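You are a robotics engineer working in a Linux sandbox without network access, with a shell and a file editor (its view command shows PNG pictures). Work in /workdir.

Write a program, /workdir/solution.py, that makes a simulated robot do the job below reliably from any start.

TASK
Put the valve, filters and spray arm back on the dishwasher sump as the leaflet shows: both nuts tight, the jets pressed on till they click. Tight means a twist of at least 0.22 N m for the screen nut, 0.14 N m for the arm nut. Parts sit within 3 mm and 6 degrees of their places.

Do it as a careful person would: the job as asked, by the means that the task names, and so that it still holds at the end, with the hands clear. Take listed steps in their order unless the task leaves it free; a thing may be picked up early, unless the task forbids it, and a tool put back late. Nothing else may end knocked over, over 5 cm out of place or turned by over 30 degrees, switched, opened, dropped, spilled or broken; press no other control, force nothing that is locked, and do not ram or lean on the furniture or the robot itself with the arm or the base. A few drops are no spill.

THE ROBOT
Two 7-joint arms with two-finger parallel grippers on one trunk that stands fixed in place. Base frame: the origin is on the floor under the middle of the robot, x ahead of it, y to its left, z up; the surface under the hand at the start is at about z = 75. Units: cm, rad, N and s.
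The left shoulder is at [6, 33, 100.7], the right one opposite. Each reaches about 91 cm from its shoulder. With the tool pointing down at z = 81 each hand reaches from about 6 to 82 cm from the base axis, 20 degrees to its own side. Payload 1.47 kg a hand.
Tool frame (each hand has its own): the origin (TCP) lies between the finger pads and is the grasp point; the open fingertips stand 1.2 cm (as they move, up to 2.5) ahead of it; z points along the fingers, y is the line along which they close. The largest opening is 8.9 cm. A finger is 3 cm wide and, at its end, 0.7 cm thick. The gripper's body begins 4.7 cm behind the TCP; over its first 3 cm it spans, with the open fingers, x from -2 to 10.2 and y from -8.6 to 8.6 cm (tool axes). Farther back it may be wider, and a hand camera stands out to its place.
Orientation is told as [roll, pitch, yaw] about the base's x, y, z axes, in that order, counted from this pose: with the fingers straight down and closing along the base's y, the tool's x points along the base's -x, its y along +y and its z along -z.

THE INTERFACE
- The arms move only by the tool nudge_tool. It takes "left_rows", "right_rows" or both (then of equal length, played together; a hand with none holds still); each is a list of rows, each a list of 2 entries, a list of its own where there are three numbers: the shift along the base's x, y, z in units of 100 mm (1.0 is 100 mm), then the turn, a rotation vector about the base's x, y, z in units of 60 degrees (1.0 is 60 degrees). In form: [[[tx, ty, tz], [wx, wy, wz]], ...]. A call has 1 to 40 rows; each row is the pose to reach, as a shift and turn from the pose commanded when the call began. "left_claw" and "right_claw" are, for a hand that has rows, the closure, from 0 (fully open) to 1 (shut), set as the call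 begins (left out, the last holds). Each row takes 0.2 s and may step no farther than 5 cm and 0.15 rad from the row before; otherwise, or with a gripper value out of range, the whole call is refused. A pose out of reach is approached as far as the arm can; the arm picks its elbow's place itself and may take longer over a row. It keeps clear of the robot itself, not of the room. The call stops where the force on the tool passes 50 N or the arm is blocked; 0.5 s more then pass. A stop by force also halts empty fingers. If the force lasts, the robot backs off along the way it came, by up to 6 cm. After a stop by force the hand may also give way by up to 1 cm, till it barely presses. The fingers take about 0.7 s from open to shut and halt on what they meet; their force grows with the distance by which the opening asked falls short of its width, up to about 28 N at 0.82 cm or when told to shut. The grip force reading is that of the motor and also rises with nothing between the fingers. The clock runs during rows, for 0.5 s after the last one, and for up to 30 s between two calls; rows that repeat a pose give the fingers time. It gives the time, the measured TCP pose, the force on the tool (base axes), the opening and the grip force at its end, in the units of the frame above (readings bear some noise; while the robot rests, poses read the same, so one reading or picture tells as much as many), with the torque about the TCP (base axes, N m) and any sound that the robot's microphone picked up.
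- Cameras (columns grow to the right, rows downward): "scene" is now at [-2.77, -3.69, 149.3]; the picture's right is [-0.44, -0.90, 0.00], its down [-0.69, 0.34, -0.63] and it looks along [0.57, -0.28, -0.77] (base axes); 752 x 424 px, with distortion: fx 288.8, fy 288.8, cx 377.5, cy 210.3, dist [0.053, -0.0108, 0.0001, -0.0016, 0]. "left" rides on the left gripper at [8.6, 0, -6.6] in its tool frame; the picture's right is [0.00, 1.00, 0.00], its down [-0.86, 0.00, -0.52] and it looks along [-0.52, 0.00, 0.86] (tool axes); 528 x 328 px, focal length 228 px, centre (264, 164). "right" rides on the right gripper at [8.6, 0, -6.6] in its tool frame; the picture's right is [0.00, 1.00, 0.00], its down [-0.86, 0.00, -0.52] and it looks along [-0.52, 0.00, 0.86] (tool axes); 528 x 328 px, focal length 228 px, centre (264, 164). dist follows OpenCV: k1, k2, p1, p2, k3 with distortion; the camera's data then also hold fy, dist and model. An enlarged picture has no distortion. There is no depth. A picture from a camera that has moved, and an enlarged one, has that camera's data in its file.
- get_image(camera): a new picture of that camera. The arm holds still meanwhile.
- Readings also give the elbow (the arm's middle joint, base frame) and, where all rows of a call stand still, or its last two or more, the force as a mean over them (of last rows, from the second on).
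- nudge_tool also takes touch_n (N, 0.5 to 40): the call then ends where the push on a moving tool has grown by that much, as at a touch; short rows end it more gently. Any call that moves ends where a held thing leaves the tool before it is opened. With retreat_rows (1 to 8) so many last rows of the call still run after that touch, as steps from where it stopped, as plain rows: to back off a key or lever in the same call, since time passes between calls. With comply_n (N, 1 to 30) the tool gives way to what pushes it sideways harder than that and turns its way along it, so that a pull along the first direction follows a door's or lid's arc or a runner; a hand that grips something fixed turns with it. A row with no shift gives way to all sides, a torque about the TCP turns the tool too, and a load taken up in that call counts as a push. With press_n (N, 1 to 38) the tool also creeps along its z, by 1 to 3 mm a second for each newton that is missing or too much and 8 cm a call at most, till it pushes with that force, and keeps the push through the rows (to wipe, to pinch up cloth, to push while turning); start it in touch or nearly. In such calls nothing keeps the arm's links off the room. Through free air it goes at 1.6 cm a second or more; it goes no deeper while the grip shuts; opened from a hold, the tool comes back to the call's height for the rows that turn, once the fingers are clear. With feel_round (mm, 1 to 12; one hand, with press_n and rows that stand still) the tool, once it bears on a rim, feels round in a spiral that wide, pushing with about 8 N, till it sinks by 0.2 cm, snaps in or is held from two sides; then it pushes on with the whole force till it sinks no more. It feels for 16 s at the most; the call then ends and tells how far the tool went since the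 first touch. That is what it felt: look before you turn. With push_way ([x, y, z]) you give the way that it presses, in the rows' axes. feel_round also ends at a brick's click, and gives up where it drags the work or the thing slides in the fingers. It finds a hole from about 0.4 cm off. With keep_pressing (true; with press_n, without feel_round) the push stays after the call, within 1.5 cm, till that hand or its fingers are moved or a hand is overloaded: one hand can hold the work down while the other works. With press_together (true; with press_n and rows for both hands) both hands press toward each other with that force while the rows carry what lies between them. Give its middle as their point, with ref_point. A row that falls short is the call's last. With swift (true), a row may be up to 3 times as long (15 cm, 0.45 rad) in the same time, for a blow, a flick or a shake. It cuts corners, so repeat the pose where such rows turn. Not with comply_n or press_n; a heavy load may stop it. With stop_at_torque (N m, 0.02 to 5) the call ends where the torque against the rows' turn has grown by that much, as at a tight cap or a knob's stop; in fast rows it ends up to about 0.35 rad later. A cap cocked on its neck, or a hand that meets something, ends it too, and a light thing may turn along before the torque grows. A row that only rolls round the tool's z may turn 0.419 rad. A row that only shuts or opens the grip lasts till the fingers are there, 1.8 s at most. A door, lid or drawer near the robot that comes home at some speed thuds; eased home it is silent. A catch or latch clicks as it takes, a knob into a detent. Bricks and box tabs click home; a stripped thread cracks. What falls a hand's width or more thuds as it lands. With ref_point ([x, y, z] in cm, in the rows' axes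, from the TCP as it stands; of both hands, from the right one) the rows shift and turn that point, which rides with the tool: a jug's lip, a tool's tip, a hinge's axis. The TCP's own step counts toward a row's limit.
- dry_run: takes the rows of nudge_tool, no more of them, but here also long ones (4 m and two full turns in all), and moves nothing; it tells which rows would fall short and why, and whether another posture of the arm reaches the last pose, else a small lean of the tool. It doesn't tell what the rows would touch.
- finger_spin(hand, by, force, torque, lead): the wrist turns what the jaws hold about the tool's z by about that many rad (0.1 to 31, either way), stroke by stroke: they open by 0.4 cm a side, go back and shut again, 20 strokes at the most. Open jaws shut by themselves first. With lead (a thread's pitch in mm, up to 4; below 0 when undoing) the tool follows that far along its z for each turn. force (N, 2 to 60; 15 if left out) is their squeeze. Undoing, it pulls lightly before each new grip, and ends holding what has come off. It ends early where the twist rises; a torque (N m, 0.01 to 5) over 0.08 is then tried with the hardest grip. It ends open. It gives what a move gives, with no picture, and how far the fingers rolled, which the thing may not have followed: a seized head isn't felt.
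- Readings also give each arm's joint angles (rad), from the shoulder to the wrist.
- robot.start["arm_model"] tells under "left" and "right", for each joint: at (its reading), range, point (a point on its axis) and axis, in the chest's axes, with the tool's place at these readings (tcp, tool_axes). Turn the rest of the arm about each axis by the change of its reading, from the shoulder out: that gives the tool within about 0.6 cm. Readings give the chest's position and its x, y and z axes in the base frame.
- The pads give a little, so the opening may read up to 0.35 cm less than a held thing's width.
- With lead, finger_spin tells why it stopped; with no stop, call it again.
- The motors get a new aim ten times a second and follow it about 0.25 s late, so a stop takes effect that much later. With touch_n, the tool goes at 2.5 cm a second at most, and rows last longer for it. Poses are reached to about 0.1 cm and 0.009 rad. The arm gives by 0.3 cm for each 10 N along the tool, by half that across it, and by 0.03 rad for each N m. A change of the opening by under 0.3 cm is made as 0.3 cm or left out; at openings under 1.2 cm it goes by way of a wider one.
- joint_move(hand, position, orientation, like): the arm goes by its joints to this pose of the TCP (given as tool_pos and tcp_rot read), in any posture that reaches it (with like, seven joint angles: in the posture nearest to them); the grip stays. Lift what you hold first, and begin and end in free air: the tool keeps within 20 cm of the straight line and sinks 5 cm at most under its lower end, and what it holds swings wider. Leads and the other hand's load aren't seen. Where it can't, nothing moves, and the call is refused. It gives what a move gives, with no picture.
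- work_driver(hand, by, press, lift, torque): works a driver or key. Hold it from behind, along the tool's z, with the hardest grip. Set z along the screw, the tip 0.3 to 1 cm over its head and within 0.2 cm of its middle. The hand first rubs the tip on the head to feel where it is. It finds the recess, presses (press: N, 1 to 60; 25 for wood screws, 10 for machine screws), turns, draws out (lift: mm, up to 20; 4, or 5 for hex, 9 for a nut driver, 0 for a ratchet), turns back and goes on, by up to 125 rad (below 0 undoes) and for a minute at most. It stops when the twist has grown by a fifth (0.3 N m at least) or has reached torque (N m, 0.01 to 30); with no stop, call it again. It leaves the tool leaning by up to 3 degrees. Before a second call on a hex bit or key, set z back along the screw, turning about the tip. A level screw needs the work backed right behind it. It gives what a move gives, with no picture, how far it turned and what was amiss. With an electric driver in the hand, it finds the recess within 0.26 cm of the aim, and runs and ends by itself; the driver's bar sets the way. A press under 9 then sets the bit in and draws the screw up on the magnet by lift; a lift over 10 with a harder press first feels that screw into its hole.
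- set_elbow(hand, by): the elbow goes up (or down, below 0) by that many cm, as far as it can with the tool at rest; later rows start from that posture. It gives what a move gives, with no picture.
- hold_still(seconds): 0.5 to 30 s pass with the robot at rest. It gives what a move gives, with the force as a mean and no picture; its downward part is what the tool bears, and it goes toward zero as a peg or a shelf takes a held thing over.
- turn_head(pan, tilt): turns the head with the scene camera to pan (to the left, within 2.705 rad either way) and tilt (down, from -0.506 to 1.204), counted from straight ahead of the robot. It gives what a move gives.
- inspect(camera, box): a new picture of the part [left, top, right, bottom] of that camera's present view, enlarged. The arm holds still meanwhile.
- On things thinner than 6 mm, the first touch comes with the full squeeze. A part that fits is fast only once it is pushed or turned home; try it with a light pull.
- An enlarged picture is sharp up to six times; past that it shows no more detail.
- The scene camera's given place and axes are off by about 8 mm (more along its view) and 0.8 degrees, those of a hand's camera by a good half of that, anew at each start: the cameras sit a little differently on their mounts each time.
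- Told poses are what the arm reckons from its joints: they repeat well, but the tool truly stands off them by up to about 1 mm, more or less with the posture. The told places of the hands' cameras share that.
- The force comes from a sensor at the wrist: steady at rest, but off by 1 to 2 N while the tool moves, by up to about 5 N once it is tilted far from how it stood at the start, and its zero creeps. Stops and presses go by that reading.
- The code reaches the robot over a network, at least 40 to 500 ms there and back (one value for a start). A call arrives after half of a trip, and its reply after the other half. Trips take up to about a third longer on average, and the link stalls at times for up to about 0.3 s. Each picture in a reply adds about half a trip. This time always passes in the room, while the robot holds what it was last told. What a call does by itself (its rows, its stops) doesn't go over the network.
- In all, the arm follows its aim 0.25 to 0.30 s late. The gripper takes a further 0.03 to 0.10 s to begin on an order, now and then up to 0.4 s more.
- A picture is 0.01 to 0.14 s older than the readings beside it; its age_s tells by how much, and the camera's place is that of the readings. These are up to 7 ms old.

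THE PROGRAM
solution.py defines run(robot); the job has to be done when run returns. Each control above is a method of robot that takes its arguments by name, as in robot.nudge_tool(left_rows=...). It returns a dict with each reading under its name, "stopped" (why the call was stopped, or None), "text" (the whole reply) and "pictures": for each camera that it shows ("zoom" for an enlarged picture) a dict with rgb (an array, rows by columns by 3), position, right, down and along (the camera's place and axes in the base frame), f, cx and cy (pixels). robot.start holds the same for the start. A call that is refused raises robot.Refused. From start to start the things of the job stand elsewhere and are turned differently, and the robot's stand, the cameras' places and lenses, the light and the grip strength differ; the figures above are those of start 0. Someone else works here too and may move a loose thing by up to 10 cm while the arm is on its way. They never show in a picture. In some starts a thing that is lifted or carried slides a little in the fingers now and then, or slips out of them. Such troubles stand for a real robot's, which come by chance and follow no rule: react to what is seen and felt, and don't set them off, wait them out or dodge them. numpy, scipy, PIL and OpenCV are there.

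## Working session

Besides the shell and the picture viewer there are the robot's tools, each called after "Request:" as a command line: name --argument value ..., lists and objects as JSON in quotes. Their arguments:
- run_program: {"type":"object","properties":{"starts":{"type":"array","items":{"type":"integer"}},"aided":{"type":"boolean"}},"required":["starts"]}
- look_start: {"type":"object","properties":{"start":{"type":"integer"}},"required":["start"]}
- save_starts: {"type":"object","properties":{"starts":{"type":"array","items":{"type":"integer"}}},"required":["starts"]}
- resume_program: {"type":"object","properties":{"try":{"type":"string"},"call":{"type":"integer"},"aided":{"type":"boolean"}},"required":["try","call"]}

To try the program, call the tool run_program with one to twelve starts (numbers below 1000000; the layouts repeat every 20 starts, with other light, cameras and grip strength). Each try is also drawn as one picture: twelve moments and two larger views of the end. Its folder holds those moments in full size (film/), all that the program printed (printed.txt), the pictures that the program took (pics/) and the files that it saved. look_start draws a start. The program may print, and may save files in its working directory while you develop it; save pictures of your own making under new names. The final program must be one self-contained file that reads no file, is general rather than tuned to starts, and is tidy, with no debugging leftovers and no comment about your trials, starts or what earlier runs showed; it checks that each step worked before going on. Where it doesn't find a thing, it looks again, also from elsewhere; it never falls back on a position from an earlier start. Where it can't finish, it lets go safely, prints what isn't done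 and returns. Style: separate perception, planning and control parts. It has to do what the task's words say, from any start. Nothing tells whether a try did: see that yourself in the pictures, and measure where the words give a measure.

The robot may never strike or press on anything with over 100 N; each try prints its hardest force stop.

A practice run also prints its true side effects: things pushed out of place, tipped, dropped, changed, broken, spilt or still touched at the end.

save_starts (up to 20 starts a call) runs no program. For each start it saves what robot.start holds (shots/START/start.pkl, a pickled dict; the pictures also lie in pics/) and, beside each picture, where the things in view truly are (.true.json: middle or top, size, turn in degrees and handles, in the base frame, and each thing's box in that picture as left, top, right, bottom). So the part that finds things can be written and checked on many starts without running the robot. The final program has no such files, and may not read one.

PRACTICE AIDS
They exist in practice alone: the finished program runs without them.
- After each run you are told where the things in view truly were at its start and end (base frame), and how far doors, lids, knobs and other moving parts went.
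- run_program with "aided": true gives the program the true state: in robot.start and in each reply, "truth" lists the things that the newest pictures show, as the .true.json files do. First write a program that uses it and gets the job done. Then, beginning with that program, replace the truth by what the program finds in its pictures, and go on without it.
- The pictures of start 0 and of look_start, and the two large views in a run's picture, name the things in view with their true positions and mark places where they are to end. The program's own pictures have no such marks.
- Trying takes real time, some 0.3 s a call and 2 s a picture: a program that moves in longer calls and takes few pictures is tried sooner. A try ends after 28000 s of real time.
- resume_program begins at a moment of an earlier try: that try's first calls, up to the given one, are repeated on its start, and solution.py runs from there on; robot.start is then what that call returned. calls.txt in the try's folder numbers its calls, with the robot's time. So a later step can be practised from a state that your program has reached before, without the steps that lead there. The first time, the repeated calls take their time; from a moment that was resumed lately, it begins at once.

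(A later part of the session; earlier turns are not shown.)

View /workdir/runs/053_start428/film.png

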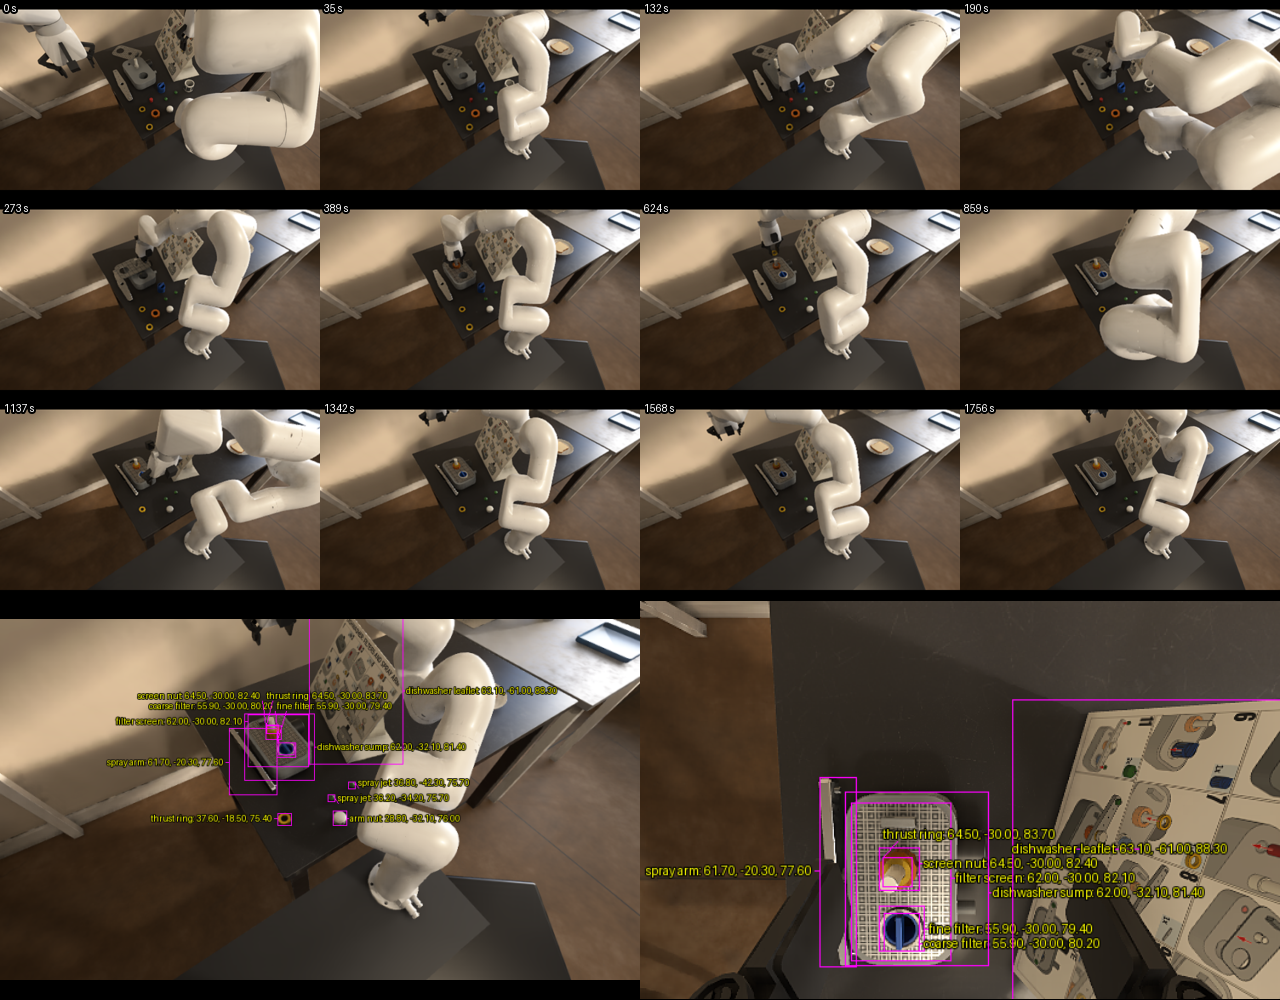

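View /workdir/runs/053_start514/film.png

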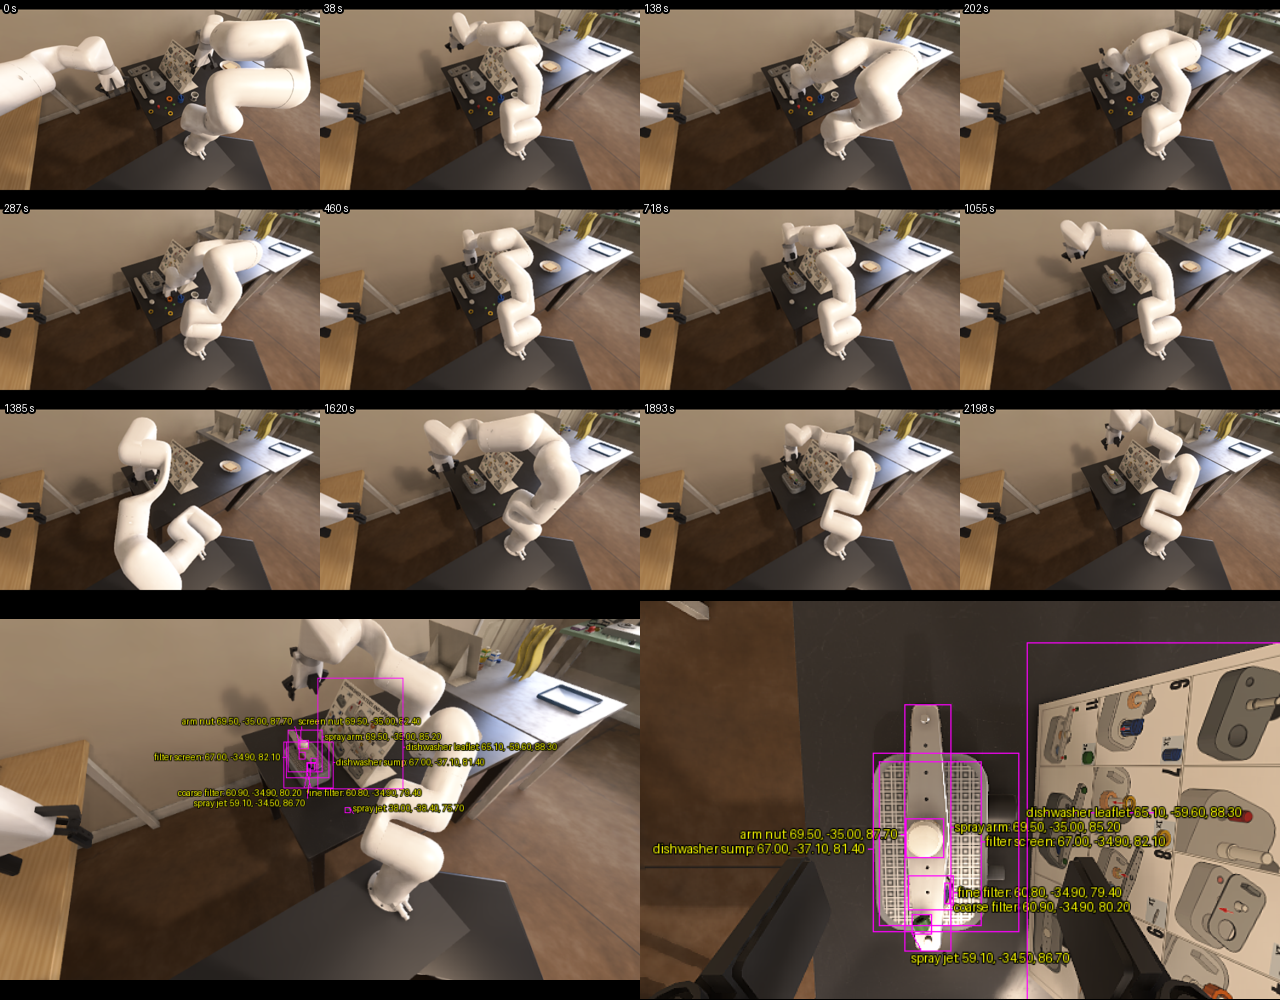

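```bash
cd /workdir && nproc && ls src dev && cat dev/mk.sh && sed -n 420,850p solution.py
```

```text
2
dev:
ba0.py
ba1.py
base.py
c1.py
cal.pkl
cal2.pkl
dbg.py
e1.py
ed.py
final_043.py
final_051.py
g.py
g5.pkl
geo.py
j1.py
j2.py
jetlib.py
k.py
lay.py
lay2.py
lib.py
log.py
m1.py
m6.py
mk.sh
mont.py
ovs.py
p1.py
p2.py
p3.py
q1.py
q2.py
q3.py
q4.py
q5.py
q6.py
q7.py
r2.py
replay.py
s1.py
s2.py
s3.py
s4.py
sheet.py
show13.py
show13b.py
st1.py
st2.py
st3.py
st4.py
t1.py
t10.py
t11.py
t12.py
t13.py
t14.py
t15.py
t2.py
t3.py
t4.py
t5.py
t6.py
t7.py
t8.py
t9.py
v1.py
v2.py
v3.py
vis0.py
x1.py
x10.py
x11.py
x12.py
x13.py
x14.py
x15.py
x16.py
x17.py
x18.py
x2.py
x20.py
x3.py
x4.py
x5.py
x6.py
x7.py
x8.py
x9.py

src:
00_head.py
10_models.py
20_views.py
30_arm.py
35_plan.py
40_control.py
50_job.py
#!/bin/sh
cd /workdir && if [ "$1" = final ]; then cat src/*.py > solution.py; else cat src/*.py dev/log.py $1 > solution.py; fi && python3 -c "import ast;ast.parse(open('/workdir/solution.py').read())" && cd /tmp && python3 -c "exec(open('/workdir/solution.py').read())" && echo ok
    return blocked


class View:
    """A picture that the hand took at that tool pose and opening, with the camera at mount in the tool frame.

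    An overview holds enough of the table to tell how dark that is; a close picture may hold none of it.
    """

    def __init__(self, picture, tool, opening, mount, overview):
        self.rgb, self.focal = picture["rgb"], picture["f"]
        self.centre = np.array([picture["cx"], picture["cy"]]) - 0.5
        self.tool, self.camera = tool, tool @ mount
        self.fingers = Thing(finger_shape(round(opening, 1)), tool)
        self.size = np.array(self.rgb.shape[1::-1])
        self.dark = np.percentile(self.rgb.max(2), 25) + 8.0 if overview else 16.0
        self._edges, self._spread = None, {}

    @property
    def eye(self):
        return self.camera[:3, 3]

    def project(self, points):
        local = apply(inverse(self.camera), points)
        return self.centre + self.focal * local[..., :2] / np.maximum(local[..., 2:], 0.1)

    def shows(self, points, margin=2):
        pixels = self.project(points)
        return ((pixels > margin) & (pixels < self.size - 1 - margin)).all(-1)

    def scale(self, point):
        """Pixels to a cm at that point."""
        return self.focal / length(point - self.eye)

    def edge_field(self, width):
        """The edges, blurred to about that many pixels."""
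        step = round(2 * np.log2(np.clip(width, 1, 24)))
        if self._edges is None:
            self._edges = edge_map(self.rgb)
        if step not in self._spread:
            self._spread[step] = spread_edges(self._edges, 2 ** (step / 2))
        return self._spread[step]

    def hidden(self, points, things):
        return hidden(points, self.eye, [*things, self.fingers])

    def clear_share(self, thing, others):
        """The share of the thing that lies in the picture with nothing else before it."""
        core = apply(thing.pose, thing.shape.core)
        return (self.shows(core) & ~self.hidden(core, others)).mean()

    def visible_edges(self, thing, others=()):
        """The edges of the thing that this view shows, in the thing's own frame."""
        edges = thing.shape.outline(apply(inverse(thing.pose), self.eye))
        edges = edges[self.shows(apply(thing.pose, edges[:, :3]))]
        return edges[~self.hidden(apply(thing.pose, edges[:, :3]), [thing, *others])]

    def colour_support(self, shape, points):
        """For each point, how well the picture shows the shape's colour there: from 0 to 1."""
        rgb = sample(self.rgb, self.project(points)) + 8.0
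        tint = rgb @ np.exp(2j * np.pi * np.arange(3) / 3) / rgb.max(-1)
        bright = np.clip(2.5 * (rgb.max(-1) / self.dark - 1), 0, 1)
        return np.exp(-abs(tint - shape.tint) ** 2 / 0.09) * bright * self.shows(points)

    def edge_support(self, edges, poses, width):
        """For each pose and each edge point, how well the picture bears it out: from -1 to 1."""
        frames = (inverse(self.camera) @ poses).astype(np.float32)
        points = edges[:, :3].astype(np.float32) @ frames[:, :3, :3].transpose(0, 2, 1) + frames[:, None, :3, 3]
        ways = edges[:, 3:].astype(np.float32) @ frames[:, :3, :3].transpose(0, 2, 1)
        flat = points[..., :2] / np.maximum(points[..., 2:], 0.1)
        du, dv = np.moveaxis(ways[..., :2] - flat * ways[..., 2:], -1, 0)
        found = sample(self.edge_field(width), self.centre + self.focal * flat)
        return (found[..., 0] * (dv * dv - du * du) - found[..., 1] * 2 * du * dv) / (du * du + dv * dv + 1e-9)

    def hints(self, shape, edges, poses, blur):
        """For each pose, how strongly colour and edges, blurred by that many cm, hint at the shape."""
        hints, shown = np.zeros(len(poses)), self.shows(poses[:, :3, 3])
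        if shown.any():
            core = shape.core @ poses[shown, :3, :3].transpose(0, 2, 1) + poses[shown, None, :3, 3]
            hints[shown] = self.colour_support(shape, core).mean(1)
        hints[hints <= 0.25] = 0
        if hints.any():
            support = self.edge_support(edges, poses[hints > 0], blur * self.focal / (self.eye[2] - TABLE))
            hints[hints > 0] *= np.maximum(support.mean(1), 0) ** 3
        return hints


def fit(thing, views, play, others=(), axes=None, pivot=None):
    """The thing at the pose that suits the views best.

    play is how far it may be off: three shifts and three turns about the pivot, along the given axes.
    Poses are drawn at random, and the best ones of each round give the spread of the next, on ever sharper edges.
    """
    play = np.asarray(play, float)
    free = np.nonzero(play)[0]
    frame = pose(thing.middle if pivot is None else pivot, np.eye(3) if axes is None else axes)
    local = inverse(frame) @ thing.pose
    scales = [view.scale(thing.middle) for view in views]
    random = np.random.default_rng(0)

    def poses(shares):
        offsets = np.zeros((len(shares), 6))
        offsets[:, free] = shares * play[free]
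        moves = np.tile(np.eye(4), (len(shares), 1, 1))
        moves[:, :3, :3], moves[:, :3, 3] = Rotation.from_rotvec(offsets[:, 3:]).as_matrix(), offsets[:, :3]
        return frame @ moves @ local

    def edges_at(shares):
        return [view.visible_edges(Thing(thing.shape, poses(shares[None])[0]), others) for view in views]

    def support(shares, edges, width, most=400):
        stride = 1 + sum(map(len, edges)) // most
        found = [view.edge_support(seen[::stride], poses(shares), width * scale)
                 for view, seen, scale in zip(views, edges, scales) if len(seen)]
        return np.hstack(found).mean(1) if found else np.zeros(len(shares))

    def merit(shares, edges, width, most=400):
        return support(shares, edges, width, most) - 0.02 * (shares ** 2).sum(1)

    def settle(mean, spread, edges, widths):
        for width in widths:
            shares = mean + random.standard_normal((240, len(free))) @ spread
            shares[0] = mean
            best = shares[np.argsort(-merit(shares, edges, width))[:24]]
            spread = np.linalg.cholesky(1.3 * (best - mean).T @ (best - mean) / len(best) + 0.1 * spread.T @ spread).T
            mean = best.mean(0)
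        return mean, spread

    travel = play[free] * np.where(free < 3, 1, min(thing.shape.radius, 10))
    fine = max(0.015, 1 / max(scales))
    coarse = float(np.clip(travel.max() / 6, max(0.08, fine), 0.45))
    cell = np.minimum(coarse / travel, 0.5)
    edges = edges_at(np.zeros(len(free)))
    shares = random.uniform(-1, 1, (int(np.clip(2 * np.prod(1 / cell), 300, 6000)), len(free)))
    shares = shares[np.argsort(-merit(shares, edges, coarse, 160))]
    results = []
    while len(results) < 3 and len(shares):
        mean, spread = settle(shares[0], np.diag(cell), edges, np.geomspace(coarse, max(fine, coarse / 2), 3))
        seen = edges_at(mean)
        mean, spread = settle(mean, 1.5 * spread, seen, np.geomspace(max(fine, coarse / 2), fine, 5))
        results.append((merit(mean[None], seen, 1.5 * fine)[0], mean, spread, seen))
        shares = shares[(abs(shares - shares[0]) > 2 * cell).any(1)]
    _, mean, spread, seen = max(results, key=lambda result: result[0])
    mean, _ = settle(mean, spread, seen, [fine] * 3)
    enough = min(1, sum(map(len, seen)) / 30)
    return Thing(thing.shape, poses(mean[None])[0], enough * float(support(mean[None], seen, 1.5 * fine)[0]))


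def recognise(thing, views, play, others, **frame):
    """As fit, but the quality also takes in whether the thing has its colour."""
    found = fit(thing, views, play, others, **frame)
    core = apply(found.pose, thing.shape.core)
    shown = [(view, core[view.shows(core) & ~view.hidden(core, others)]) for view in views]
    colours = [view.colour_support(thing.shape, points).mean() for view, points in shown if len(points) > 2]
    return replace(found, quality=found.quality * np.sqrt(max(colours, default=1.0)))


def likely_poses(shape, rest, floor, views, others, area, spacing):
    """Poses at that height, in the attitude rest, where the views hint at the shape; the likeliest come first."""
    edges = shape.outline(apply(inverse(rest), (0.1, 0.1, 40)))
    overhead = edges[:, None, :3] + np.array([0.4, 1.0])[:, None] * rest[2, :3]
    edges = edges[(shape.distance(overhead) > 0.1).all(1)]
    edges = edges[np.linspace(0, len(edges) - 1, 64).astype(int)]
    x, y = np.meshgrid(np.arange(*area[:2], spacing), np.arange(*area[2:], spacing))
    places = np.column_stack([x.ravel(), y.ravel(), np.full(x.size, floor)])
    borne = np.full(len(places), floor == TABLE)
    for other in others:
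        free = other.distance(places + 0.15 * UP) > 0
        places, borne = places[free], borne[free] | (other.distance(places[free] - 0.15 * UP) < 0)
    places = places[borne]
    period = shape.period_at(rest)
    turns = int(np.ceil(period * min(shape.radius, 12) / spacing)) if period > 1 else 1
    poses, scores = np.zeros((0, 4, 4)), np.zeros(0)
    for yaw in period * np.arange(turns) / turns:
        for first in range(0, len(places), 4000):
            batch = np.tile(level(0, 0, 0, yaw) @ rest, (len(places[first:first + 4000]), 1, 1))
            batch[:, :3, 3] += places[first:first + 4000]
            hints = sum((view.hints(shape, edges, batch, 0.5 * spacing) for view in views), np.zeros(len(batch)))
            poses, scores = np.vstack([poses, batch[hints > 0.0005]]), np.r_[scores, hints[hints > 0.0005]]
    while len(scores):
        best = poses[scores.argmax()]
        apart = abs((poses - best)[:, :2] @ np.array([shape.radius / 2, 0, shape.height, 1])).max(1) >= 3 * spacing
        poses, scores = poses[apart], scores[apart]
        yield best


def best_views(thing, views, others):
    """The views in the order of how clear and how large they show the thing."""
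    return sorted(views, key=lambda view: -view.clear_share(thing, others) ** 2 * view.scale(thing.middle))


def search(shape, views, others, area=WORK_AREA, rest=np.eye(4), floor=TABLE):
    """The thing of that shape that the views show best in the area (x0, x1, y0, y1), or None."""
    spacing = float(np.clip(shape.radius / 5, 0.3, 1.1))
    turn = max(2 * spacing / shape.radius, 0.12) if shape.period_at(rest) else 0
    hinted = islice(likely_poses(shape, rest, floor, views, others, area, spacing), 40)
    guesses = (Thing(shape, guess) for guess in hinted)
    in_sight = (guess for guess in guesses if any(view.clear_share(guess, others) > 0.5 for view in views))
    best = Thing(shape, rest)
    for guess in islice(in_sight, 6):
        for view in best_views(guess, views, others)[:2]:
            found = recognise(guess, [view], [2 * spacing, 2 * spacing, 0, 0, 0, turn], others)
            found.quality *= view.clear_share(found, others)
            apart = all(other.distance(apply(found.pose, shape.core)).min() > 0 for other in others)
            if apart and found.quality > best.quality:
                best = found
        if best.quality > SURE:
            break
    return best if best.quality > SEEN else None


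def search_dropped(shape, views, others, area, floors):
    """What search finds for each of the floors and each way that the part may lie on it, upright first."""
    spins = np.arange(0, shape.period, np.pi / 3) if shape.period > 1 else [0]
    rests = [np.eye(4)] + [shape.resting(Rotation.from_euler("zy", (spin, tilt * DEG)).as_matrix())
                           for tilt in FALLEN_TILTS.get(shape, ()) for spin in spins]
    return filter(None, (search(shape, views, others, area, rest, floor) for floor in floors for rest in rests))


def calibrate(sightings, mount):
    """How the hand camera truly sits, and where the sump stands, from the told mount and (view, fitted sump) pairs.

    The sump's height is taken as known: views from above can hardly tell it from the camera's.
    """
    marks = np.array([(*POST, POST_TOP)] + [(*spot, DECK) for spot in (POST, WELL, VALVE_HOLE, (-4, -6), (-4, 6))])
    seen = []
    for view, sump in sightings:
        points = apply(sump.pose, marks)
        shown = view.shows(points)
        seen.append((view.tool @ mount, marks[shown], apply(inverse(view.camera), points[shown])))
    first = level(*sightings[0][1].place[:2], TABLE, yaw_of(sightings[0][1].pose))

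    def unpack(values):
        return pose(values[:3], values[3:6]), first @ level(values[6], values[7], 0, values[8])

    def misfits(values):
        correction, sump = unpack(values)
        gaps = [apply(inverse(told @ correction) @ sump, own) for told, own, _ in seen]
        return np.vstack([local * measured[:, 2:] / local[:, 2:] - measured + 0.2 * (local - measured)
                          for local, (_, _, measured) in zip(gaps, seen)])

    doubt = np.repeat([0.04, 2.0, 0], 3)
    correction, sump = unpack(least_squares(lambda values: np.r_[misfits(values).ravel(), doubt * values], np.zeros(9),
                                            loss="soft_l1", f_scale=0.05).x)
    return mount @ correction, sump


class Scene:
    """The things found so far, and for each seated part the thing that carries it."""

    def __init__(self):
        self.things, self.carriers, self.standing_places = [], {}, []

    def add(self, thing):
        self.things.append(thing)
        self.standing_places.append(thing.place[:2])

    def remove(self, thing):
        self.things.remove(thing)
        self.carriers.pop(thing, None)

    def one(self, shape):
        return next((thing for thing in self.things if thing.shape is shape), None)

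    def loose(self, shape):
        return next((thing for thing in self.things if thing.shape is shape and thing not in self.carriers), None)

    def count(self, shape):
        return sum(thing.shape is shape for thing in self.things)

    def on_their_own(self):
        """The parts that lie on the table."""
        return [thing for thing in self.things if thing.shape not in (SUMP, LEAFLET) and thing not in self.carriers
                and thing.middle[2] < TABLE + 4]

    def besides(self, *things):
        return [thing for thing in self.things if thing not in things]

    def move(self, thing, new_pose):
        for rider, carrier in self.carriers.items():
            if carrier is thing:
                self.move(rider, new_pose @ inverse(thing.pose) @ rider.pose)
        thing.pose = new_pose

    def on_table(self, points):
        """Which points lie between the places where things were seen to stand."""
        hull = cv2.convexHull(np.float32(self.standing_places))[:, 0].astype(float)
        return polygon_distance(hull, points[:, 0], points[:, 1]) < 0


# ======================================================================================
# Planning: postures, room for the hand, grasps and routes
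# ======================================================================================

LOOK_HEIGHT = 6.5
TRAVEL_GAP = 2.0
TRAVEL_FLOOR = TABLE + 6.5   # clears any loose part, wherever it may have been moved


class ArmModel:
    """Forward and inverse kinematics of the right arm."""

    def __init__(self, start):
        model = start["arm_model"]["right"]
        chest = pose(start["chest position"], np.array(start["chest axes"]).T)
        self.home = np.array(model["at"])
        self.limits = np.array(model["range"]) + np.outer([0.04] * 6 + [0.4], (1, -1))
        self.points = apply(chest, model["point"])
        self.axes = np.array(model["axis"]) @ chest[:3, :3].T
        self.axes /= np.linalg.norm(self.axes, axis=1, keepdims=True)
        self.tool = chest @ pose(model["tcp"], Rotation.from_matrix(np.array(model["tool_axes"]).T).as_matrix())

    def forward(self, joints):
        """The tool's pose, and a point and the direction of each joint's axis."""
        frame, points, axes = np.eye(4), [], []
        for point, axis, angle in zip(self.points, self.axes, joints - self.home):
            points.append(apply(frame, point))
            axes.append(frame[:3, :3] @ axis)
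            frame = frame @ turned(np.eye(4), axis * angle, point)
        return frame @ self.tool, np.array(points), np.array(axes)

    def heading(self, tool):
        return np.arctan2(*(tool[1::-1, 3] - self.points[0, 1::-1]))

    def unwound_angles(self, tool):
        """The tool's angles, with the yaw counted the way round that the wrist can turn."""
        roll, lean, yaw = tool_angles(tool)
        return roll, lean, self.heading(tool) + (yaw - self.heading(tool)) % (2 * np.pi)

    def posture(self, goal):
        """Joint angles that reach the goal with the elbow up and off the joints' limits, or None."""
        heading = self.heading(goal)
        joints = np.array([heading, 0.4, 0, 1.3, 0, 1.0, wrap(np.pi + heading - tool_angles(goal)[2])])
        for _ in range(60):
            tool, points, axes = self.forward(joints)
            error = np.r_[goal[:3, 3] - tool[:3, 3], 20 * cv2.Rodrigues(goal[:3, :3] @ tool[:3, :3].T)[0].ravel()]
            jacobian = np.vstack([np.cross(axes, tool[:3, 3] - points).T, 20 * axes.T])
            solver = jacobian.T @ np.linalg.inv(jacobian @ jacobian.T + (0.05 + 0.3 * length(error)) * np.eye(6))
            unswivel = -0.5 * joints * (np.arange(7) == 2)
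            step = solver @ error + unswivel - solver @ jacobian @ unswivel
            joints = np.clip(joints + step / max(1, abs(step).max() / 0.4), *self.limits.T)
            if length(error) < 0.02 and abs(step).max() < 0.005:
                return joints
        return None


@dataclass(frozen=True)
class Hold:
    """A way to hold a part: its width between the pads, and the heights of the fingertips and of the wall's top.

    The pads meet the part at x along it. yaw turns the closing line from the part's y; None means any way round.
    """
    width: float
    tips: float
    top: float
    x: float = 0.0
    yaw: float = None


HOLDS = {VALVE: [Hold(2.0, 1.2, 2.4)],
         SCREEN: [Hold(4.3, 0.5, 1.85, TAB, 0.0), Hold(1.2, 0.5, 1.85, TAB, np.pi / 2)],
         SCREEN_NUT: [Hold(4.95, 0.4, 1.8)],
         FINE_FILTER: [Hold(5.8, 3.9, 5.6)],
         COARSE_FILTER: [Hold(0.76, 4.95, 5.97, 0.0, 0.0)],
         RING: [Hold(3.6, 0.15, 0.8)],
         SPRAY_ARM: [Hold(5.2, 0.55, 1.55, 0.0, 0.0)],
         ARM_NUT: [Hold(3.95, 0.3, 1.5)],
         JET: [Hold(2.0, 0.3, 0.9)]}
SPIN_HOLDS = {SCREEN_NUT: Hold(4.95, 0.9, 1.8), ARM_NUT: Hold(3.95, 0.3, 1.5)}
END_HOLDS = [hold for x in (-PEG, PEG)
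             for hold in (Hold(3.35, 0.5, 1.55, x, 0.0), Hold(0.9, 1.75, 2.3, x, np.pi / 2))]
ALL_ROUND = np.arange(24) * 15 * DEG
HANDY_YAWS = np.array([180, 135, 225, 90, 270, 45, 315, 0]) * DEG
LEANS = np.r_[0, 8, -8, 15, -15, -22, 20:60:2.5] * DEG
# The leans at which a fallen part is picked up and set down, either way round. The last pair only lays it more handily.
RIGHTING_LEANS = [(-34, 64), (-30, 60), (-22, 60), (-30, 48), (-12, 60), (-22, 48), (0, 60), (-8, 48), (0, 48), (0, 1)]


@dataclass
class Grasp:
    """Where the tool goes, how wide the part is there, and how far the fingers open around it."""
    tool: np.ndarray
    width: float
    opening: float


def pad_pose(hold, part, yaw, lean):
    """The tool pose that lays the pads on the part with their lowest corner at the hold's height."""
    tool = tool_pose((0, 0, 0), yaw, lean)
    x, z = np.meshgrid(np.linspace(-1.6, 1.6, 17), fingertip(hold.width) - np.linspace(0, 3, 16))
    pad = apply(tool, np.column_stack([x.ravel(), 0 * x.ravel(), z.ravel()]))
    lowest = pad[:, 2].min()
    touch = pad[pad[:, 2] < lowest + hold.top - hold.tips].mean(0)
    return shifted(tool, apply(part.pose, (hold.x, 0, hold.tips)) - (*touch[:2], lowest))


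def pad_spot(width, leans, heights):
    """Where on the pads to hold a point of a part that is picked up at one lean and set down at another.

    heights are the point's over the ground each time. Gives the spot in the tool frame, and the fall left at the end.
    """
    x, depth = np.meshgrid(np.linspace(-1.4, 1.4, 29), np.linspace(0.2, 1.2, 11))
    before, after = (height - depth * np.cos(lean) - 1.6 * abs(np.sin(lean)) - x * np.sin(lean)
                     for lean, height in zip(leans, heights))
    falls = np.where(before > 0.15, np.maximum(0.15 - after, 0), np.inf)
    best = (np.min([depth, 1.6 - abs(x), before, after], axis=0) - falls).argmax()
    return np.array([x.flat[best], 0, fingertip(width) - depth.flat[best]]), falls.flat[best]


class Planner:
    """Chooses grasps, set-down poses and routes among the things of a scene."""

    def __init__(self, arm, scene):
        self.arm, self.scene = arm, scene

    def gaps(self, points, skip=(), table=True):
        """How far each point is from the nearest thing; anything over 3 cm counts as 3."""
        gaps = np.minimum(points[:, 2] - TABLE, 3.0) if table else np.full(len(points), 3.0)
        for thing in self.scene.things:
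            if thing not in skip:
                local = apply(inverse(thing.pose), points)
                near = np.hypot(local[:, 0], local[:, 1]) < thing.shape.radius + 3
                near &= local[:, 2] < thing.shape.height + 3
                if near.any():
                    gaps[near] = np.minimum(gaps[near], thing.shape.distance(local[near]))
        return gaps

    def room(self, tool, opening, skip=(), table=True):
        """The hand's gap to the things, as a share of what it needs: a hair at the fingertips, more farther back."""
        points = hand_surface(round(opening, 1))
        needed = np.clip(0.08 + 0.08 * (fingertip(opening) - points[:, 2]), 0.08, 1.0)
```

```bash
cd /workdir && sed -n 850,1300p solution.py
```

```text
        needed = np.clip(0.08 + 0.08 * (fingertip(opening) - points[:, 2]), 0.08, 1.0)
        return min((self.gaps(apply(tool, points) + rise * UP, skip, table) / needed).min() for rise in (0, 2, 4))

    def blindness(self, part, tool):
        """How much of the part other things hide from the camera on its way down to that tool pose: from 0 to 1."""
        core, others = apply(part.pose, part.shape.core), self.scene.besides(part)
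        return max(hidden(core, apply(tool, LENS) + rise * UP, others).mean() for rise in (0, LOOK_HEIGHT))

    def reaches(self, tool, rise=0.0):
        return all(self.arm.posture(shifted(tool, height * UP)) is not None for height in {0.0, rise})

    def opening_for(self, tool, width):
        """How far the fingers can open around something that wide at that tool pose; None if they have no room."""
        return next((width + play for play in (1.6, 0.9) if self.room(tool, width + play) > 1), None)

    def grasps(self, part, leans=LEANS, holds=None):
        """The grasps of an upright part that the hand has room, sight and reach for, the best first."""
        for lean in leans:
            options = []
            for hold in holds or HOLDS[part.shape]:
                for yaw in ALL_ROUND if hold.yaw is None else yaw_of(part.pose) + hold.yaw + np.array([0, np.pi]):
                    tool = pad_pose(hold, part, yaw, lean)
                    opening = self.opening_for(tool, hold.width)
                    if opening and (blindness := self.blindness(part, tool)) < 0.85:
                        room = min(self.room(tool, opening, [part], table=False), 3 * (opening - hold.width))
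                        cost = abs(wrap(yaw - np.pi)) - 1.5 * room + 20 * max(0, blindness - 0.4)
                        options.append((cost, Grasp(tool, hold.width, opening)))
            for _, grasp in sorted(options, key=lambda option: option[0]):
                if self.reaches(grasp.tool, LOOK_HEIGHT):
                    yield grasp

    def placing(self, part, grip, opening, seats, rise):
        """The first of the seats where the hand, holding the part like that, has room and reach; or None."""
        for seat in seats:
            tool = seat @ inverse(grip)
            if self.room(tool, opening, [part]) > 1 and self.reaches(tool, rise):
                return seat
        return None

    def turning(self, part, angle):
        """A grasp that turns a part about its origin, and how much of the angle it can do; or None."""
        for share in (1, 1 / 2, 1 / 4):
            for grasp in self.grasps(part, leans=[0.0]):
                sweep = [turned(grasp.tool, UP * turn, part.place) for turn in np.linspace(0, share * angle, 7)]
                unbroken = abs(np.diff([self.arm.unwound_angles(tool)[2] for tool in sweep])).max() < np.pi
                free = (self.room(tool, grasp.opening, [part]) > 1 and self.reaches(tool) for tool in sweep)
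                if unbroken and all(free):
                    return grasp, share * angle
        return None

    def making_room(self, part):
        """For a spray arm too near to something: a grasp of one end, and a shift that frees its hub; or None."""
        place, outline = part.pose, apply(part.pose, part.shape.edges[:, :3])
        shifts = [reach * way * place[:3, axis] for axis, reaches in ((1, np.arange(1.0, 4.1, 0.5)), (0, (4, 8, 12)))
                  for reach in reaches for way in (-1, 1)]
        for grasp in self.grasps(part, holds=END_HOLDS):
            for shift in shifts:
                ways = np.linspace(0.25, 1, 4)[:, None] * shift
                if self.gaps(np.vstack([outline + way for way in ways]), [part], table=False).min() < 0.5:
                    continue
                part.pose = shifted(place, shift * (1 - 0.5 / length(shift)))
                freed = next(self.grasps(part, leans=[0.0]), None) is not None
                part.pose = place
                if freed and all(self.room(shifted(grasp.tool, way), grasp.opening, [part]) > 1 for way in ways):
                    return grasp, shift
        return None

    def righting(self, part):
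        """For a fallen part: a grasp across its axis, and a pose to let it go in, turned toward upright; or None."""
        width, tilt = 2 * part.shape.radius, tilt_of(part.pose)
        share, most_fall = (0.65, 0.2) if tilt < 2 else (0.35, 1.5)
        point = share * HOLDS[part.shape][0].top * UP
        toward_top, spots = np.arctan2(part.pose[1, 2], part.pose[0, 2]), self.free_spots(part)
        for first, last in DEG * np.array([leans[::way] for leans in RIGHTING_LEANS for way in (1, -1)]):
            for yaw in HANDY_YAWS if tilt > 3 else [toward_top + np.pi * (last > first)]:
                tool = tool_pose((0, 0, 0), yaw, first)
                lying, landed = (part.shape.resting((tool_pose((0, 0, 0), 0, lean) @ inverse(tool) @ part.pose)[:3, :3])
                                 for lean in (first, last))
                on_pads, fall = pad_spot(width, (first, last), (apply(lying, point)[2], apply(landed, point)[2]))
                tool = shifted(tool, apply(part.pose, point) - apply(tool, on_pads))
                opening = self.opening_for(tool, width)
                if fall < most_fall and opening and self.reaches(tool, LOOK_HEIGHT):
                    seats = (level(*spot, turn * DEG) @ landed
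                             for turn in range(90, 271, 45) for spot in spots + fall * UP)
                    seat = self.placing(part, inverse(tool) @ part.pose, opening, seats, LOOK_HEIGHT)
                    if seat is not None:
                        return Grasp(tool, width, opening), seat
                    break
        return None

    def free_spots(self, part):
        """Places on the table with room around them and in easy reach, the nearest to the part first."""
        x, y = np.meshgrid(np.arange(32, 72, 3.0), np.arange(-50, -10, 3.0))
        spots = np.column_stack([x.ravel(), y.ravel(), np.full(x.size, TABLE)])
        spots = spots[self.scene.on_table(spots)]
        around = part.shape.radius * np.column_stack([np.cos(ALL_ROUND), np.sin(ALL_ROUND), 0 * ALL_ROUND]) + 0.5 * UP
        gaps = np.array([self.gaps(spot + around, [part], table=False).min() for spot in spots])
        order = np.argsort(np.linalg.norm(spots - part.place, axis=1) - 30 * gaps)
        return spots[order[gaps[order] > 1]]

    def overlooks(self, place):
        """Two tool poses from which the camera looks down on the surroundings of that place."""
        poses = []
        for side in -5, 5:
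            options = [tool_pose((place[0] - back, place[1] + side, TABLE + 24), np.pi, lean * DEG)
                       for back, lean in ((0, 15), (8, 35), (18, 50))]
            poses += islice((tool for tool in options if self.room(tool, FULL_OPENING) > 1 and self.reaches(tool)), 1)
        return poses

    def lookouts(self, part):
        """Tool poses that give the camera a close and clear view of the part."""
        for yaw in HANDY_YAWS:
            for lean in np.array([10, 30, 50]) * DEG:
                tool = tool_pose(part.middle, yaw, lean) @ pose((0, 0, -10 - part.shape.radius / 2))
                if self.room(tool, FULL_OPENING) > 2 and self.blindness(part, tool) < 0.5 and self.reaches(tool):
                    yield tool
                    break

    def route(self, start, goal, opening, part=None, grip=None):
        """Corner poses of a way from start to goal: straight as seen from above, and as low as the things allow."""
        points = hand_surface(round(opening, 1))
        if part is not None:
            outline = part.shape.edges[::3, :3]
            points = np.vstack([points, apply(grip, outline), apply(grip, outline * (1, 1, 0))])
        ends = np.array([[*tool[:3, 3], *self.arm.unwound_angles(tool)] for tool in (start, goal)])
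        count = 2 + int(length(ends[1, :3] - ends[0, :3]) / 2.5 + abs(ends[1, 3:] - ends[0, 3:]).max() / 0.15)
        poses = [tool_at(values[:3], values[3:]) for values in np.linspace(*ends, count)]
        heights = []
        for tool in poses:
            surface = apply(tool, points)
            rise = max(0.0, TRAVEL_FLOOR - surface[:, 2].min())
            while (gap := self.gaps(surface + rise * UP, [part]).min()) < TRAVEL_GAP:
                rise += TRAVEL_GAP + 0.3 - gap
            heights.append(tool[2, 3] + rise)
        heights = np.minimum(np.maximum.accumulate(heights), np.maximum.accumulate(heights[::-1])[::-1])
        heights = np.maximum(heights, np.maximum(np.r_[heights[1:], 0], np.r_[0, heights[:-1]]))
        return [shifted(tool, (height - tool[2, 3]) * UP) for tool, height in zip(poses, heights)] + [goal]


# ======================================================================================
# Control: the hand, its camera and its guarded moves
# ======================================================================================

COMPLIANCE = 0.045   # cm that the arm gives sideways for each N
FREE_AIR = TABLE + 24


def told_pose(reply, side):
    return tool_at(reply[side + "_tool_pos"], reply[side + "_tcp_rot"])


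def between(start, goal, step):
    """Poses from the start to the goal, at most step cm and one row's turn apart."""
    shift, turn = goal[:3, 3] - start[:3, 3], turn_between(start, goal)
    count = max(1, int(np.ceil(max(length(shift) / step, length(turn) / 0.13))))
    return [shifted(turned(start, turn * k / count, start[:3, 3]), shift * k / count) for k in range(1, count + 1)]


def rows_from(start, poses):
    return [[((goal[:3, 3] - start[:3, 3]) / 10).tolist(), (turn_between(start, goal) / (60 * DEG)).tolist()]
            for goal in poses]


def park_left_arm(robot):
    start = told_pose(robot.hold_still(seconds=0.5), "left")
    raised = shifted(start, max(0.0, 112 - start[2, 3]) * UP)
    way = between(start, raised, 4) + between(raised, tool_pose((35, 28, 112), 0), 4)
    robot.nudge_tool(left_rows=rows_from(start, way))


class Hand:
    """The right hand. pose is where it was measured to be, aim where it was last told to be."""

    def __init__(self, robot):
        self.robot = robot
        self.arm = ArmModel(robot.start)
        self._read(robot.start)
        self.shut, self.rest_force = False, self.force
        camera = robot.start["pictures"]["right"]
        axes = np.column_stack([camera[axis] for axis in ("right", "down", "along")])
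        self.told_mount = self.mount = inverse(self.pose) @ pose(camera["position"], axes)

    def _read(self, reply, aim=None):
        self.reply = reply
        self.pose = told_pose(reply, "right")
        self.joints = np.array(reply["right_joint angles"])
        self.opening = reply["right_opening"]
        self.force = np.array(reply["right_ft_force"])
        arrived = aim is not None and not reply.get("stopped") and length(aim[:3, 3] - self.pose[:3, 3]) < 1.5
        self.aim = aim if arrived else self.pose
        return arrived

    def follow(self, poses, opening=None, **options):
        """Play the poses as rows; true if the hand got to the last one."""
        if opening is not None:
            self.shut = opening == 0
            options["right_claw"] = float(np.clip(1 - opening / FULL_OPENING, 0, 1))
        for first in range(0, len(poses), 40):
            part = poses[first:first + 40]
            if not self._read(self.robot.nudge_tool(right_rows=rows_from(self.aim, part), **options), part[-1]):
                return False
        return True

    def through(self, corners, step=3.5, **options):
        legs = zip([self.aim] + corners, corners)
        return self.follow([row for start, goal in legs for row in between(start, goal, step)], **options)

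    def shift(self, shift, step=2.0, **options):
        return self.through([shifted(self.aim, shift)], step, **options)

    def settle(self, goal):
        """Go to the goal nearby, in free air, and take out what the arm is then off by."""
        self.follow(between(self.aim, goal, 1.0) + [goal] * 2)
        self.aim = self.pose
        if length(goal[:3, 3] - self.pose[:3, 3]) > 0.04:
            self.follow(between(self.aim, goal, 1.0) + [goal])
        self.rest_force = self.force

    def rise_to(self, height, step=3.0):
        """Go straight up to that height; true if the tool is then there or higher."""
        for _ in range(3):
            if self.pose[2, 3] > height - 0.5 or self.shift((height - self.aim[2, 3]) * UP, step):
                return True
            self.raise_elbow()
        return False

    def raise_elbow(self):
        self._read(self.robot.set_elbow(hand="right", by=30), self.aim)

    def sink(self, height, step=0.5, touch=5.0):
        """Lower the tool to that height, ending at a touch; gives how far above it the tool stays."""
        self.shift((height - self.pose[2, 3]) * UP, step, touch_n=touch)
        return self.pose[2, 3] - height

    def set_opening(self, opening):
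        self.follow([self.aim] * 4, opening)

    def yield_sideways(self):
        """With the fingers shut on something fixed, move along their closing line till it no longer pushes."""
        for _ in range(3):
            push = (self.force - self.rest_force) @ self.pose[:3, 1]
            if abs(push) < 0.5:
                break
            self.follow([shifted(self.aim, COMPLIANCE * push * self.pose[:3, 1])] * 2)

    def swing(self, goal):
        """Go to the goal by the joints, ending with the elbow up. Such a move strays, so it starts in free air only."""
        posture = self.arm.posture(goal)
        if posture is None or not self.rise_to(FREE_AIR):
            return False
        try:
            reply = self.robot.joint_move(hand="right", position=goal[:3, 3].tolist(),
                                          orientation=tool_angles(goal).tolist(), like=posture.tolist())
        except self.robot.Refused:
            return False
        return self._read(reply, goal)

    def press(self, push, height=TABLE):
        """Work down in short steps with that force at most, giving way sideways.

        True once the tool is at the height or something snaps home; false if it bears on something and stays there.
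        """
        for _ in range(20):
            force = self.force - self.rest_force
            snapped = any(sound in self.reply["text"] for sound in ("heard: snap", "heard: click"))
            if snapped or self.pose[2, 3] < height + 0.1:
                return True
            if force[2] > 0.85 * push and length(force[:2]) < 0.5:
                break
            step = np.array([*(COMPLIANCE * force[:2]), max(-0.2, COMPLIANCE * (force[2] - push))])
            self.follow([shifted(self.aim, step / 2)] + [shifted(self.aim, step)] * 2)
        return False

    def insert(self, height, push):
        """Lower the tool to that height, easing the held part past whatever it catches on; true if it got there."""
        for _ in range(4):
            if self.sink(height, step=0.15, touch=push) < 0.15:
                return True
            if not self.press(push, max(height, self.pose[2, 3] - 0.6)):
                break
        return self.pose[2, 3] < height + 0.3

    def screw(self, angle, twist):
        """Turn the nut between the fingers by up to that angle; true if the twist was reached."""
        self._read(self.robot.finger_spin(hand="right", by=angle, force=15, torque=twist, lead=np.copysign(2.0, angle)))
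        return "rose to the torque" in str(self.reply["stopped"])

    def unwind(self, goal, opening):
        """After screwing: open, roll to the goal the way round that frees the wrist, and bring the elbow up again."""
        self.set_opening(opening)
        roll = self.joints[6] + wrap(tool_angles(goal)[2] - tool_angles(self.aim)[2] - self.joints[6])
        self.through([turned(goal, -share * roll * UP, goal[:3, 3]) for share in (2 / 3, 1 / 3, 0)])
        self.raise_elbow()

    def look(self, points=None, margin=0.5):
        """A picture from rest; given points, it is enlarged to show them with that many cm around them."""
        self._read(self.robot.hold_still(seconds=0.5), self.aim)
        if points is None:
            reply = self.robot.get_image(camera="right")
        else:
            local = apply(inverse(self.pose @ self.mount), np.atleast_2d(points))
            depth = np.maximum(local[:, 2:], 2)
            pixels = PICTURE_SIZE / 2 + FOCAL * local[:, :2] / depth
            low = np.clip((pixels - FOCAL * margin / depth).min(0), 0, PICTURE_SIZE)
            high = np.clip((pixels + FOCAL * margin / depth).max(0), 0, PICTURE_SIZE)
            size = PICTURE_SIZE * np.clip(((high - low) / PICTURE_SIZE).max(), 1 / 6, 1)
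            corner = np.clip((low + high - size) / 2, 0, PICTURE_SIZE - size)
            reply = self.robot.inspect(camera="right", box=np.r_[corner, corner + size].tolist())
        picture = reply["pictures"]["right" if points is None else "zoom"]
        return View(picture, self.pose, self.opening, self.mount, overview=points is None)


# ======================================================================================
# The job
# ======================================================================================

@dataclass(frozen=True)
class Step:
    """A part, the thing that guides it, and the spot on that thing where it goes.

    mouth and seat are heights over the table: of the guide's top, and of the part's underside when it is home.
    The part goes in with at most the push (N) and is let go `early` cm above its seat; a nut then gets the twist (N m).
    """
    name: str
    shape: Shape
    guide: Shape
    spot: tuple
    mouth: float
    seat: float
    early: float = 0.0
    push: float = 7.0
    twist: float = 0.0

    @property
    def rest_height(self):
        """Where the underside is after letting go: a nut stays on top of its thread."""
        return TABLE + self.seat + (self.early if self.twist else 0)


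STEPS = [Step("valve", VALVE, SUMP, VALVE_HOLE, DECK, 3.6, early=1.55),
         Step("screen", SCREEN, SUMP, POST, POST_TOP, DECK, early=1.0, push=3.0),
         Step("screen nut", SCREEN_NUT, SUMP, POST, POST_TOP, 6.47, early=0.6, twist=0.3),
         Step("fine filter", FINE_FILTER, SCREEN, WELL, 6.45, 1.65, early=1.1),
         Step("coarse filter", COARSE_FILTER, FINE_FILTER, POST, 7.25, 2.25, early=0.2),
         Step("lower ring", RING, SUMP, POST, POST_TOP, 8.27, early=0.1, push=4.0),
         Step("spray arm", SPRAY_ARM, SUMP, POST, POST_TOP, 9.07, early=0.05),
         Step("upper ring", RING, SUMP, POST, POST_TOP, 10.7, early=0.1, push=4.0),
         Step("arm nut", ARM_NUT, SUMP, POST, POST_TOP, 11.7, early=0.6, twist=0.19),
         Step("first jet", JET, SPRAY_ARM, (-PEG, 0.0), 11.37, 10.7, push=18.0),
         Step("second jet", JET, SPRAY_ARM, (PEG, 0.0), 11.37, 10.7, push=18.0)]
SEARCH_ORDER = [SCREEN, SPRAY_ARM, COARSE_FILTER, SCREEN_NUT, FINE_FILTER, RING, RING, VALVE, JET, JET, ARM_NUT]


def vantages(*rows):
    return [tool_pose(position, yaw * DEG, lean * DEG) for position, yaw, lean in rows]


SURVEYS = [vantages(((56, -32, 116), 270, 0), ((38, -44, 110), 180, 15), ((38, -18, 110), 180, 15),
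                    ((58, -32, 110), 180, 20), ((78, -28, 106), 180, 35)),
           vantages(((76, -12, 104), 180, 30), ((54, -12, 106), 180, 15), ((30, -26, 106), 180, 15),
                    ((32, -56, 108), 180, 15), ((50, -40, 108), 180, 10), ((72, -38, 108), 180, 25))]
AROUND_SUMP = vantages(((-2, 0, 22), 180, 25), ((-2, 0, 21), 290, 0), ((-2, 0, 29), 180, 0),
                       ((-2, 0, 21), 70, 0), ((-2, 0, 18), 180, 0))
OVER_SUMP = tool_pose((0, 0, 21), np.pi, 10 * DEG)
HOVER = 4.5
AIM_OFFSETS = [(0, 0), (0, 0), (0.17, 0), (-0.17, 0), (0, 0.17), (0, -0.17), (0.3, 0), (-0.3, 0)]
# A jet goes onto its peg a little askew, or it would knock the loose spray arm aside: (toward the hub, up) in cm.
JET_ENTRY = [(0.22, 0.2), (0.22, 0), (0.22, -0.2), (0.19, -0.4), (0.14, -0.6), (-0.1, -0.8)] + [(-0.12, -1.0)] * 3
TRIES = 8


class Setback(Exception):
    """Something didn't go as planned, and the step has to be tried again."""


class Job:
    """Takes the steps one by one and checks each.

    held is the part in the hand and grip its pose in the tool frame; lost tells where a missing part last was.
    """

    def __init__(self, robot):
        self.robot, self.hand, self.scene = robot, Hand(robot), Scene()
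        self.planner = Planner(self.hand.arm, self.scene)
        self.held = self.grip = self.grasp = self.gauge = None
        self.seated, self.lost = {}, {}

    @property
    def sump(self):
        return self.scene.one(SUMP)

    # ---- moving ----

    def travel(self, goal, opening=None):
        hand = self.hand
        for _ in range(3):
            hand.aim = hand.pose
            corners = self.planner.route(hand.pose, goal, max(opening or 0, hand.opening), self.held, self.grip)
            arrived = hand.through(corners, opening=opening)
            self.check_hold()
            if arrived:
                return
            hand.swing(shifted(goal, max(0.0, FREE_AIR - goal[2, 3]) * UP))
            self.check_hold()
        raise Setback("the hand didn't get there")

    def check_hold(self):
        """Keeps the scene up with the held part, and notes if it has left the fingers."""
        if self.held is not None:
            self.scene.move(self.held, self.hand.pose @ self.grip)
            if self.hand.opening < 0.5 * self.grasp.width:
                part, self.held = self.held, None
                self.lose(part)
                raise Setback(f"the {part.shape.name} slipped out of the fingers")

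    def reach_around(self, grasp):
        """Go down till the open fingers stand on both sides of a part."""
        hand = self.hand
        hand.settle(shifted(grasp.tool, (hand.pose[2, 3] - grasp.tool[2, 3]) * UP))
        if hand.sink(grasp.tool[2, 3]) > 0.3:
            raise Setback("something is in the way of the fingers")

    def close_on(self, grasp):
        self.hand.set_opening(0)
        if abs(self.hand.opening - grasp.width) > 0.35:
            raise Setback("the fingers didn't get hold")

    def centre_on(self, grasp):
        """Grip a nut on the post with the tool's axis right on the post's, feeling from two sides; gives that pose."""
        hand, tool = self.hand, grasp.tool
        for turn in -np.pi / 2, np.pi / 2:
            tool = turned(tool, UP * turn, tool[:3, 3])
            hand.through([shifted(tool, (hand.aim[2, 3] - tool[2, 3]) * UP)], opening=grasp.opening)
            self.reach_around(replace(grasp, tool=tool))
            self.close_on(grasp)
            hand.yield_sideways()
            tool = pose(hand.aim[:3, 3], tool[:3, :3])
            if turn < 0:
                hand.set_opening(grasp.opening)
        return pose((*tool[:2, 3], grasp.tool[2, 3]), grasp.tool[:3, :3])

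    def release(self, grasp, rise=LOOK_HEIGHT):
        self.held = None
        self.hand.set_opening(grasp.opening)
        self.hand.shift(rise * UP, step=1.0)

    def let_go(self):
        """Put back or leave whatever is between the fingers, and take the hand up."""
        if self.held is not None:
            self.set_down(self.grasp.tool)
        elif self.hand.shut:
```

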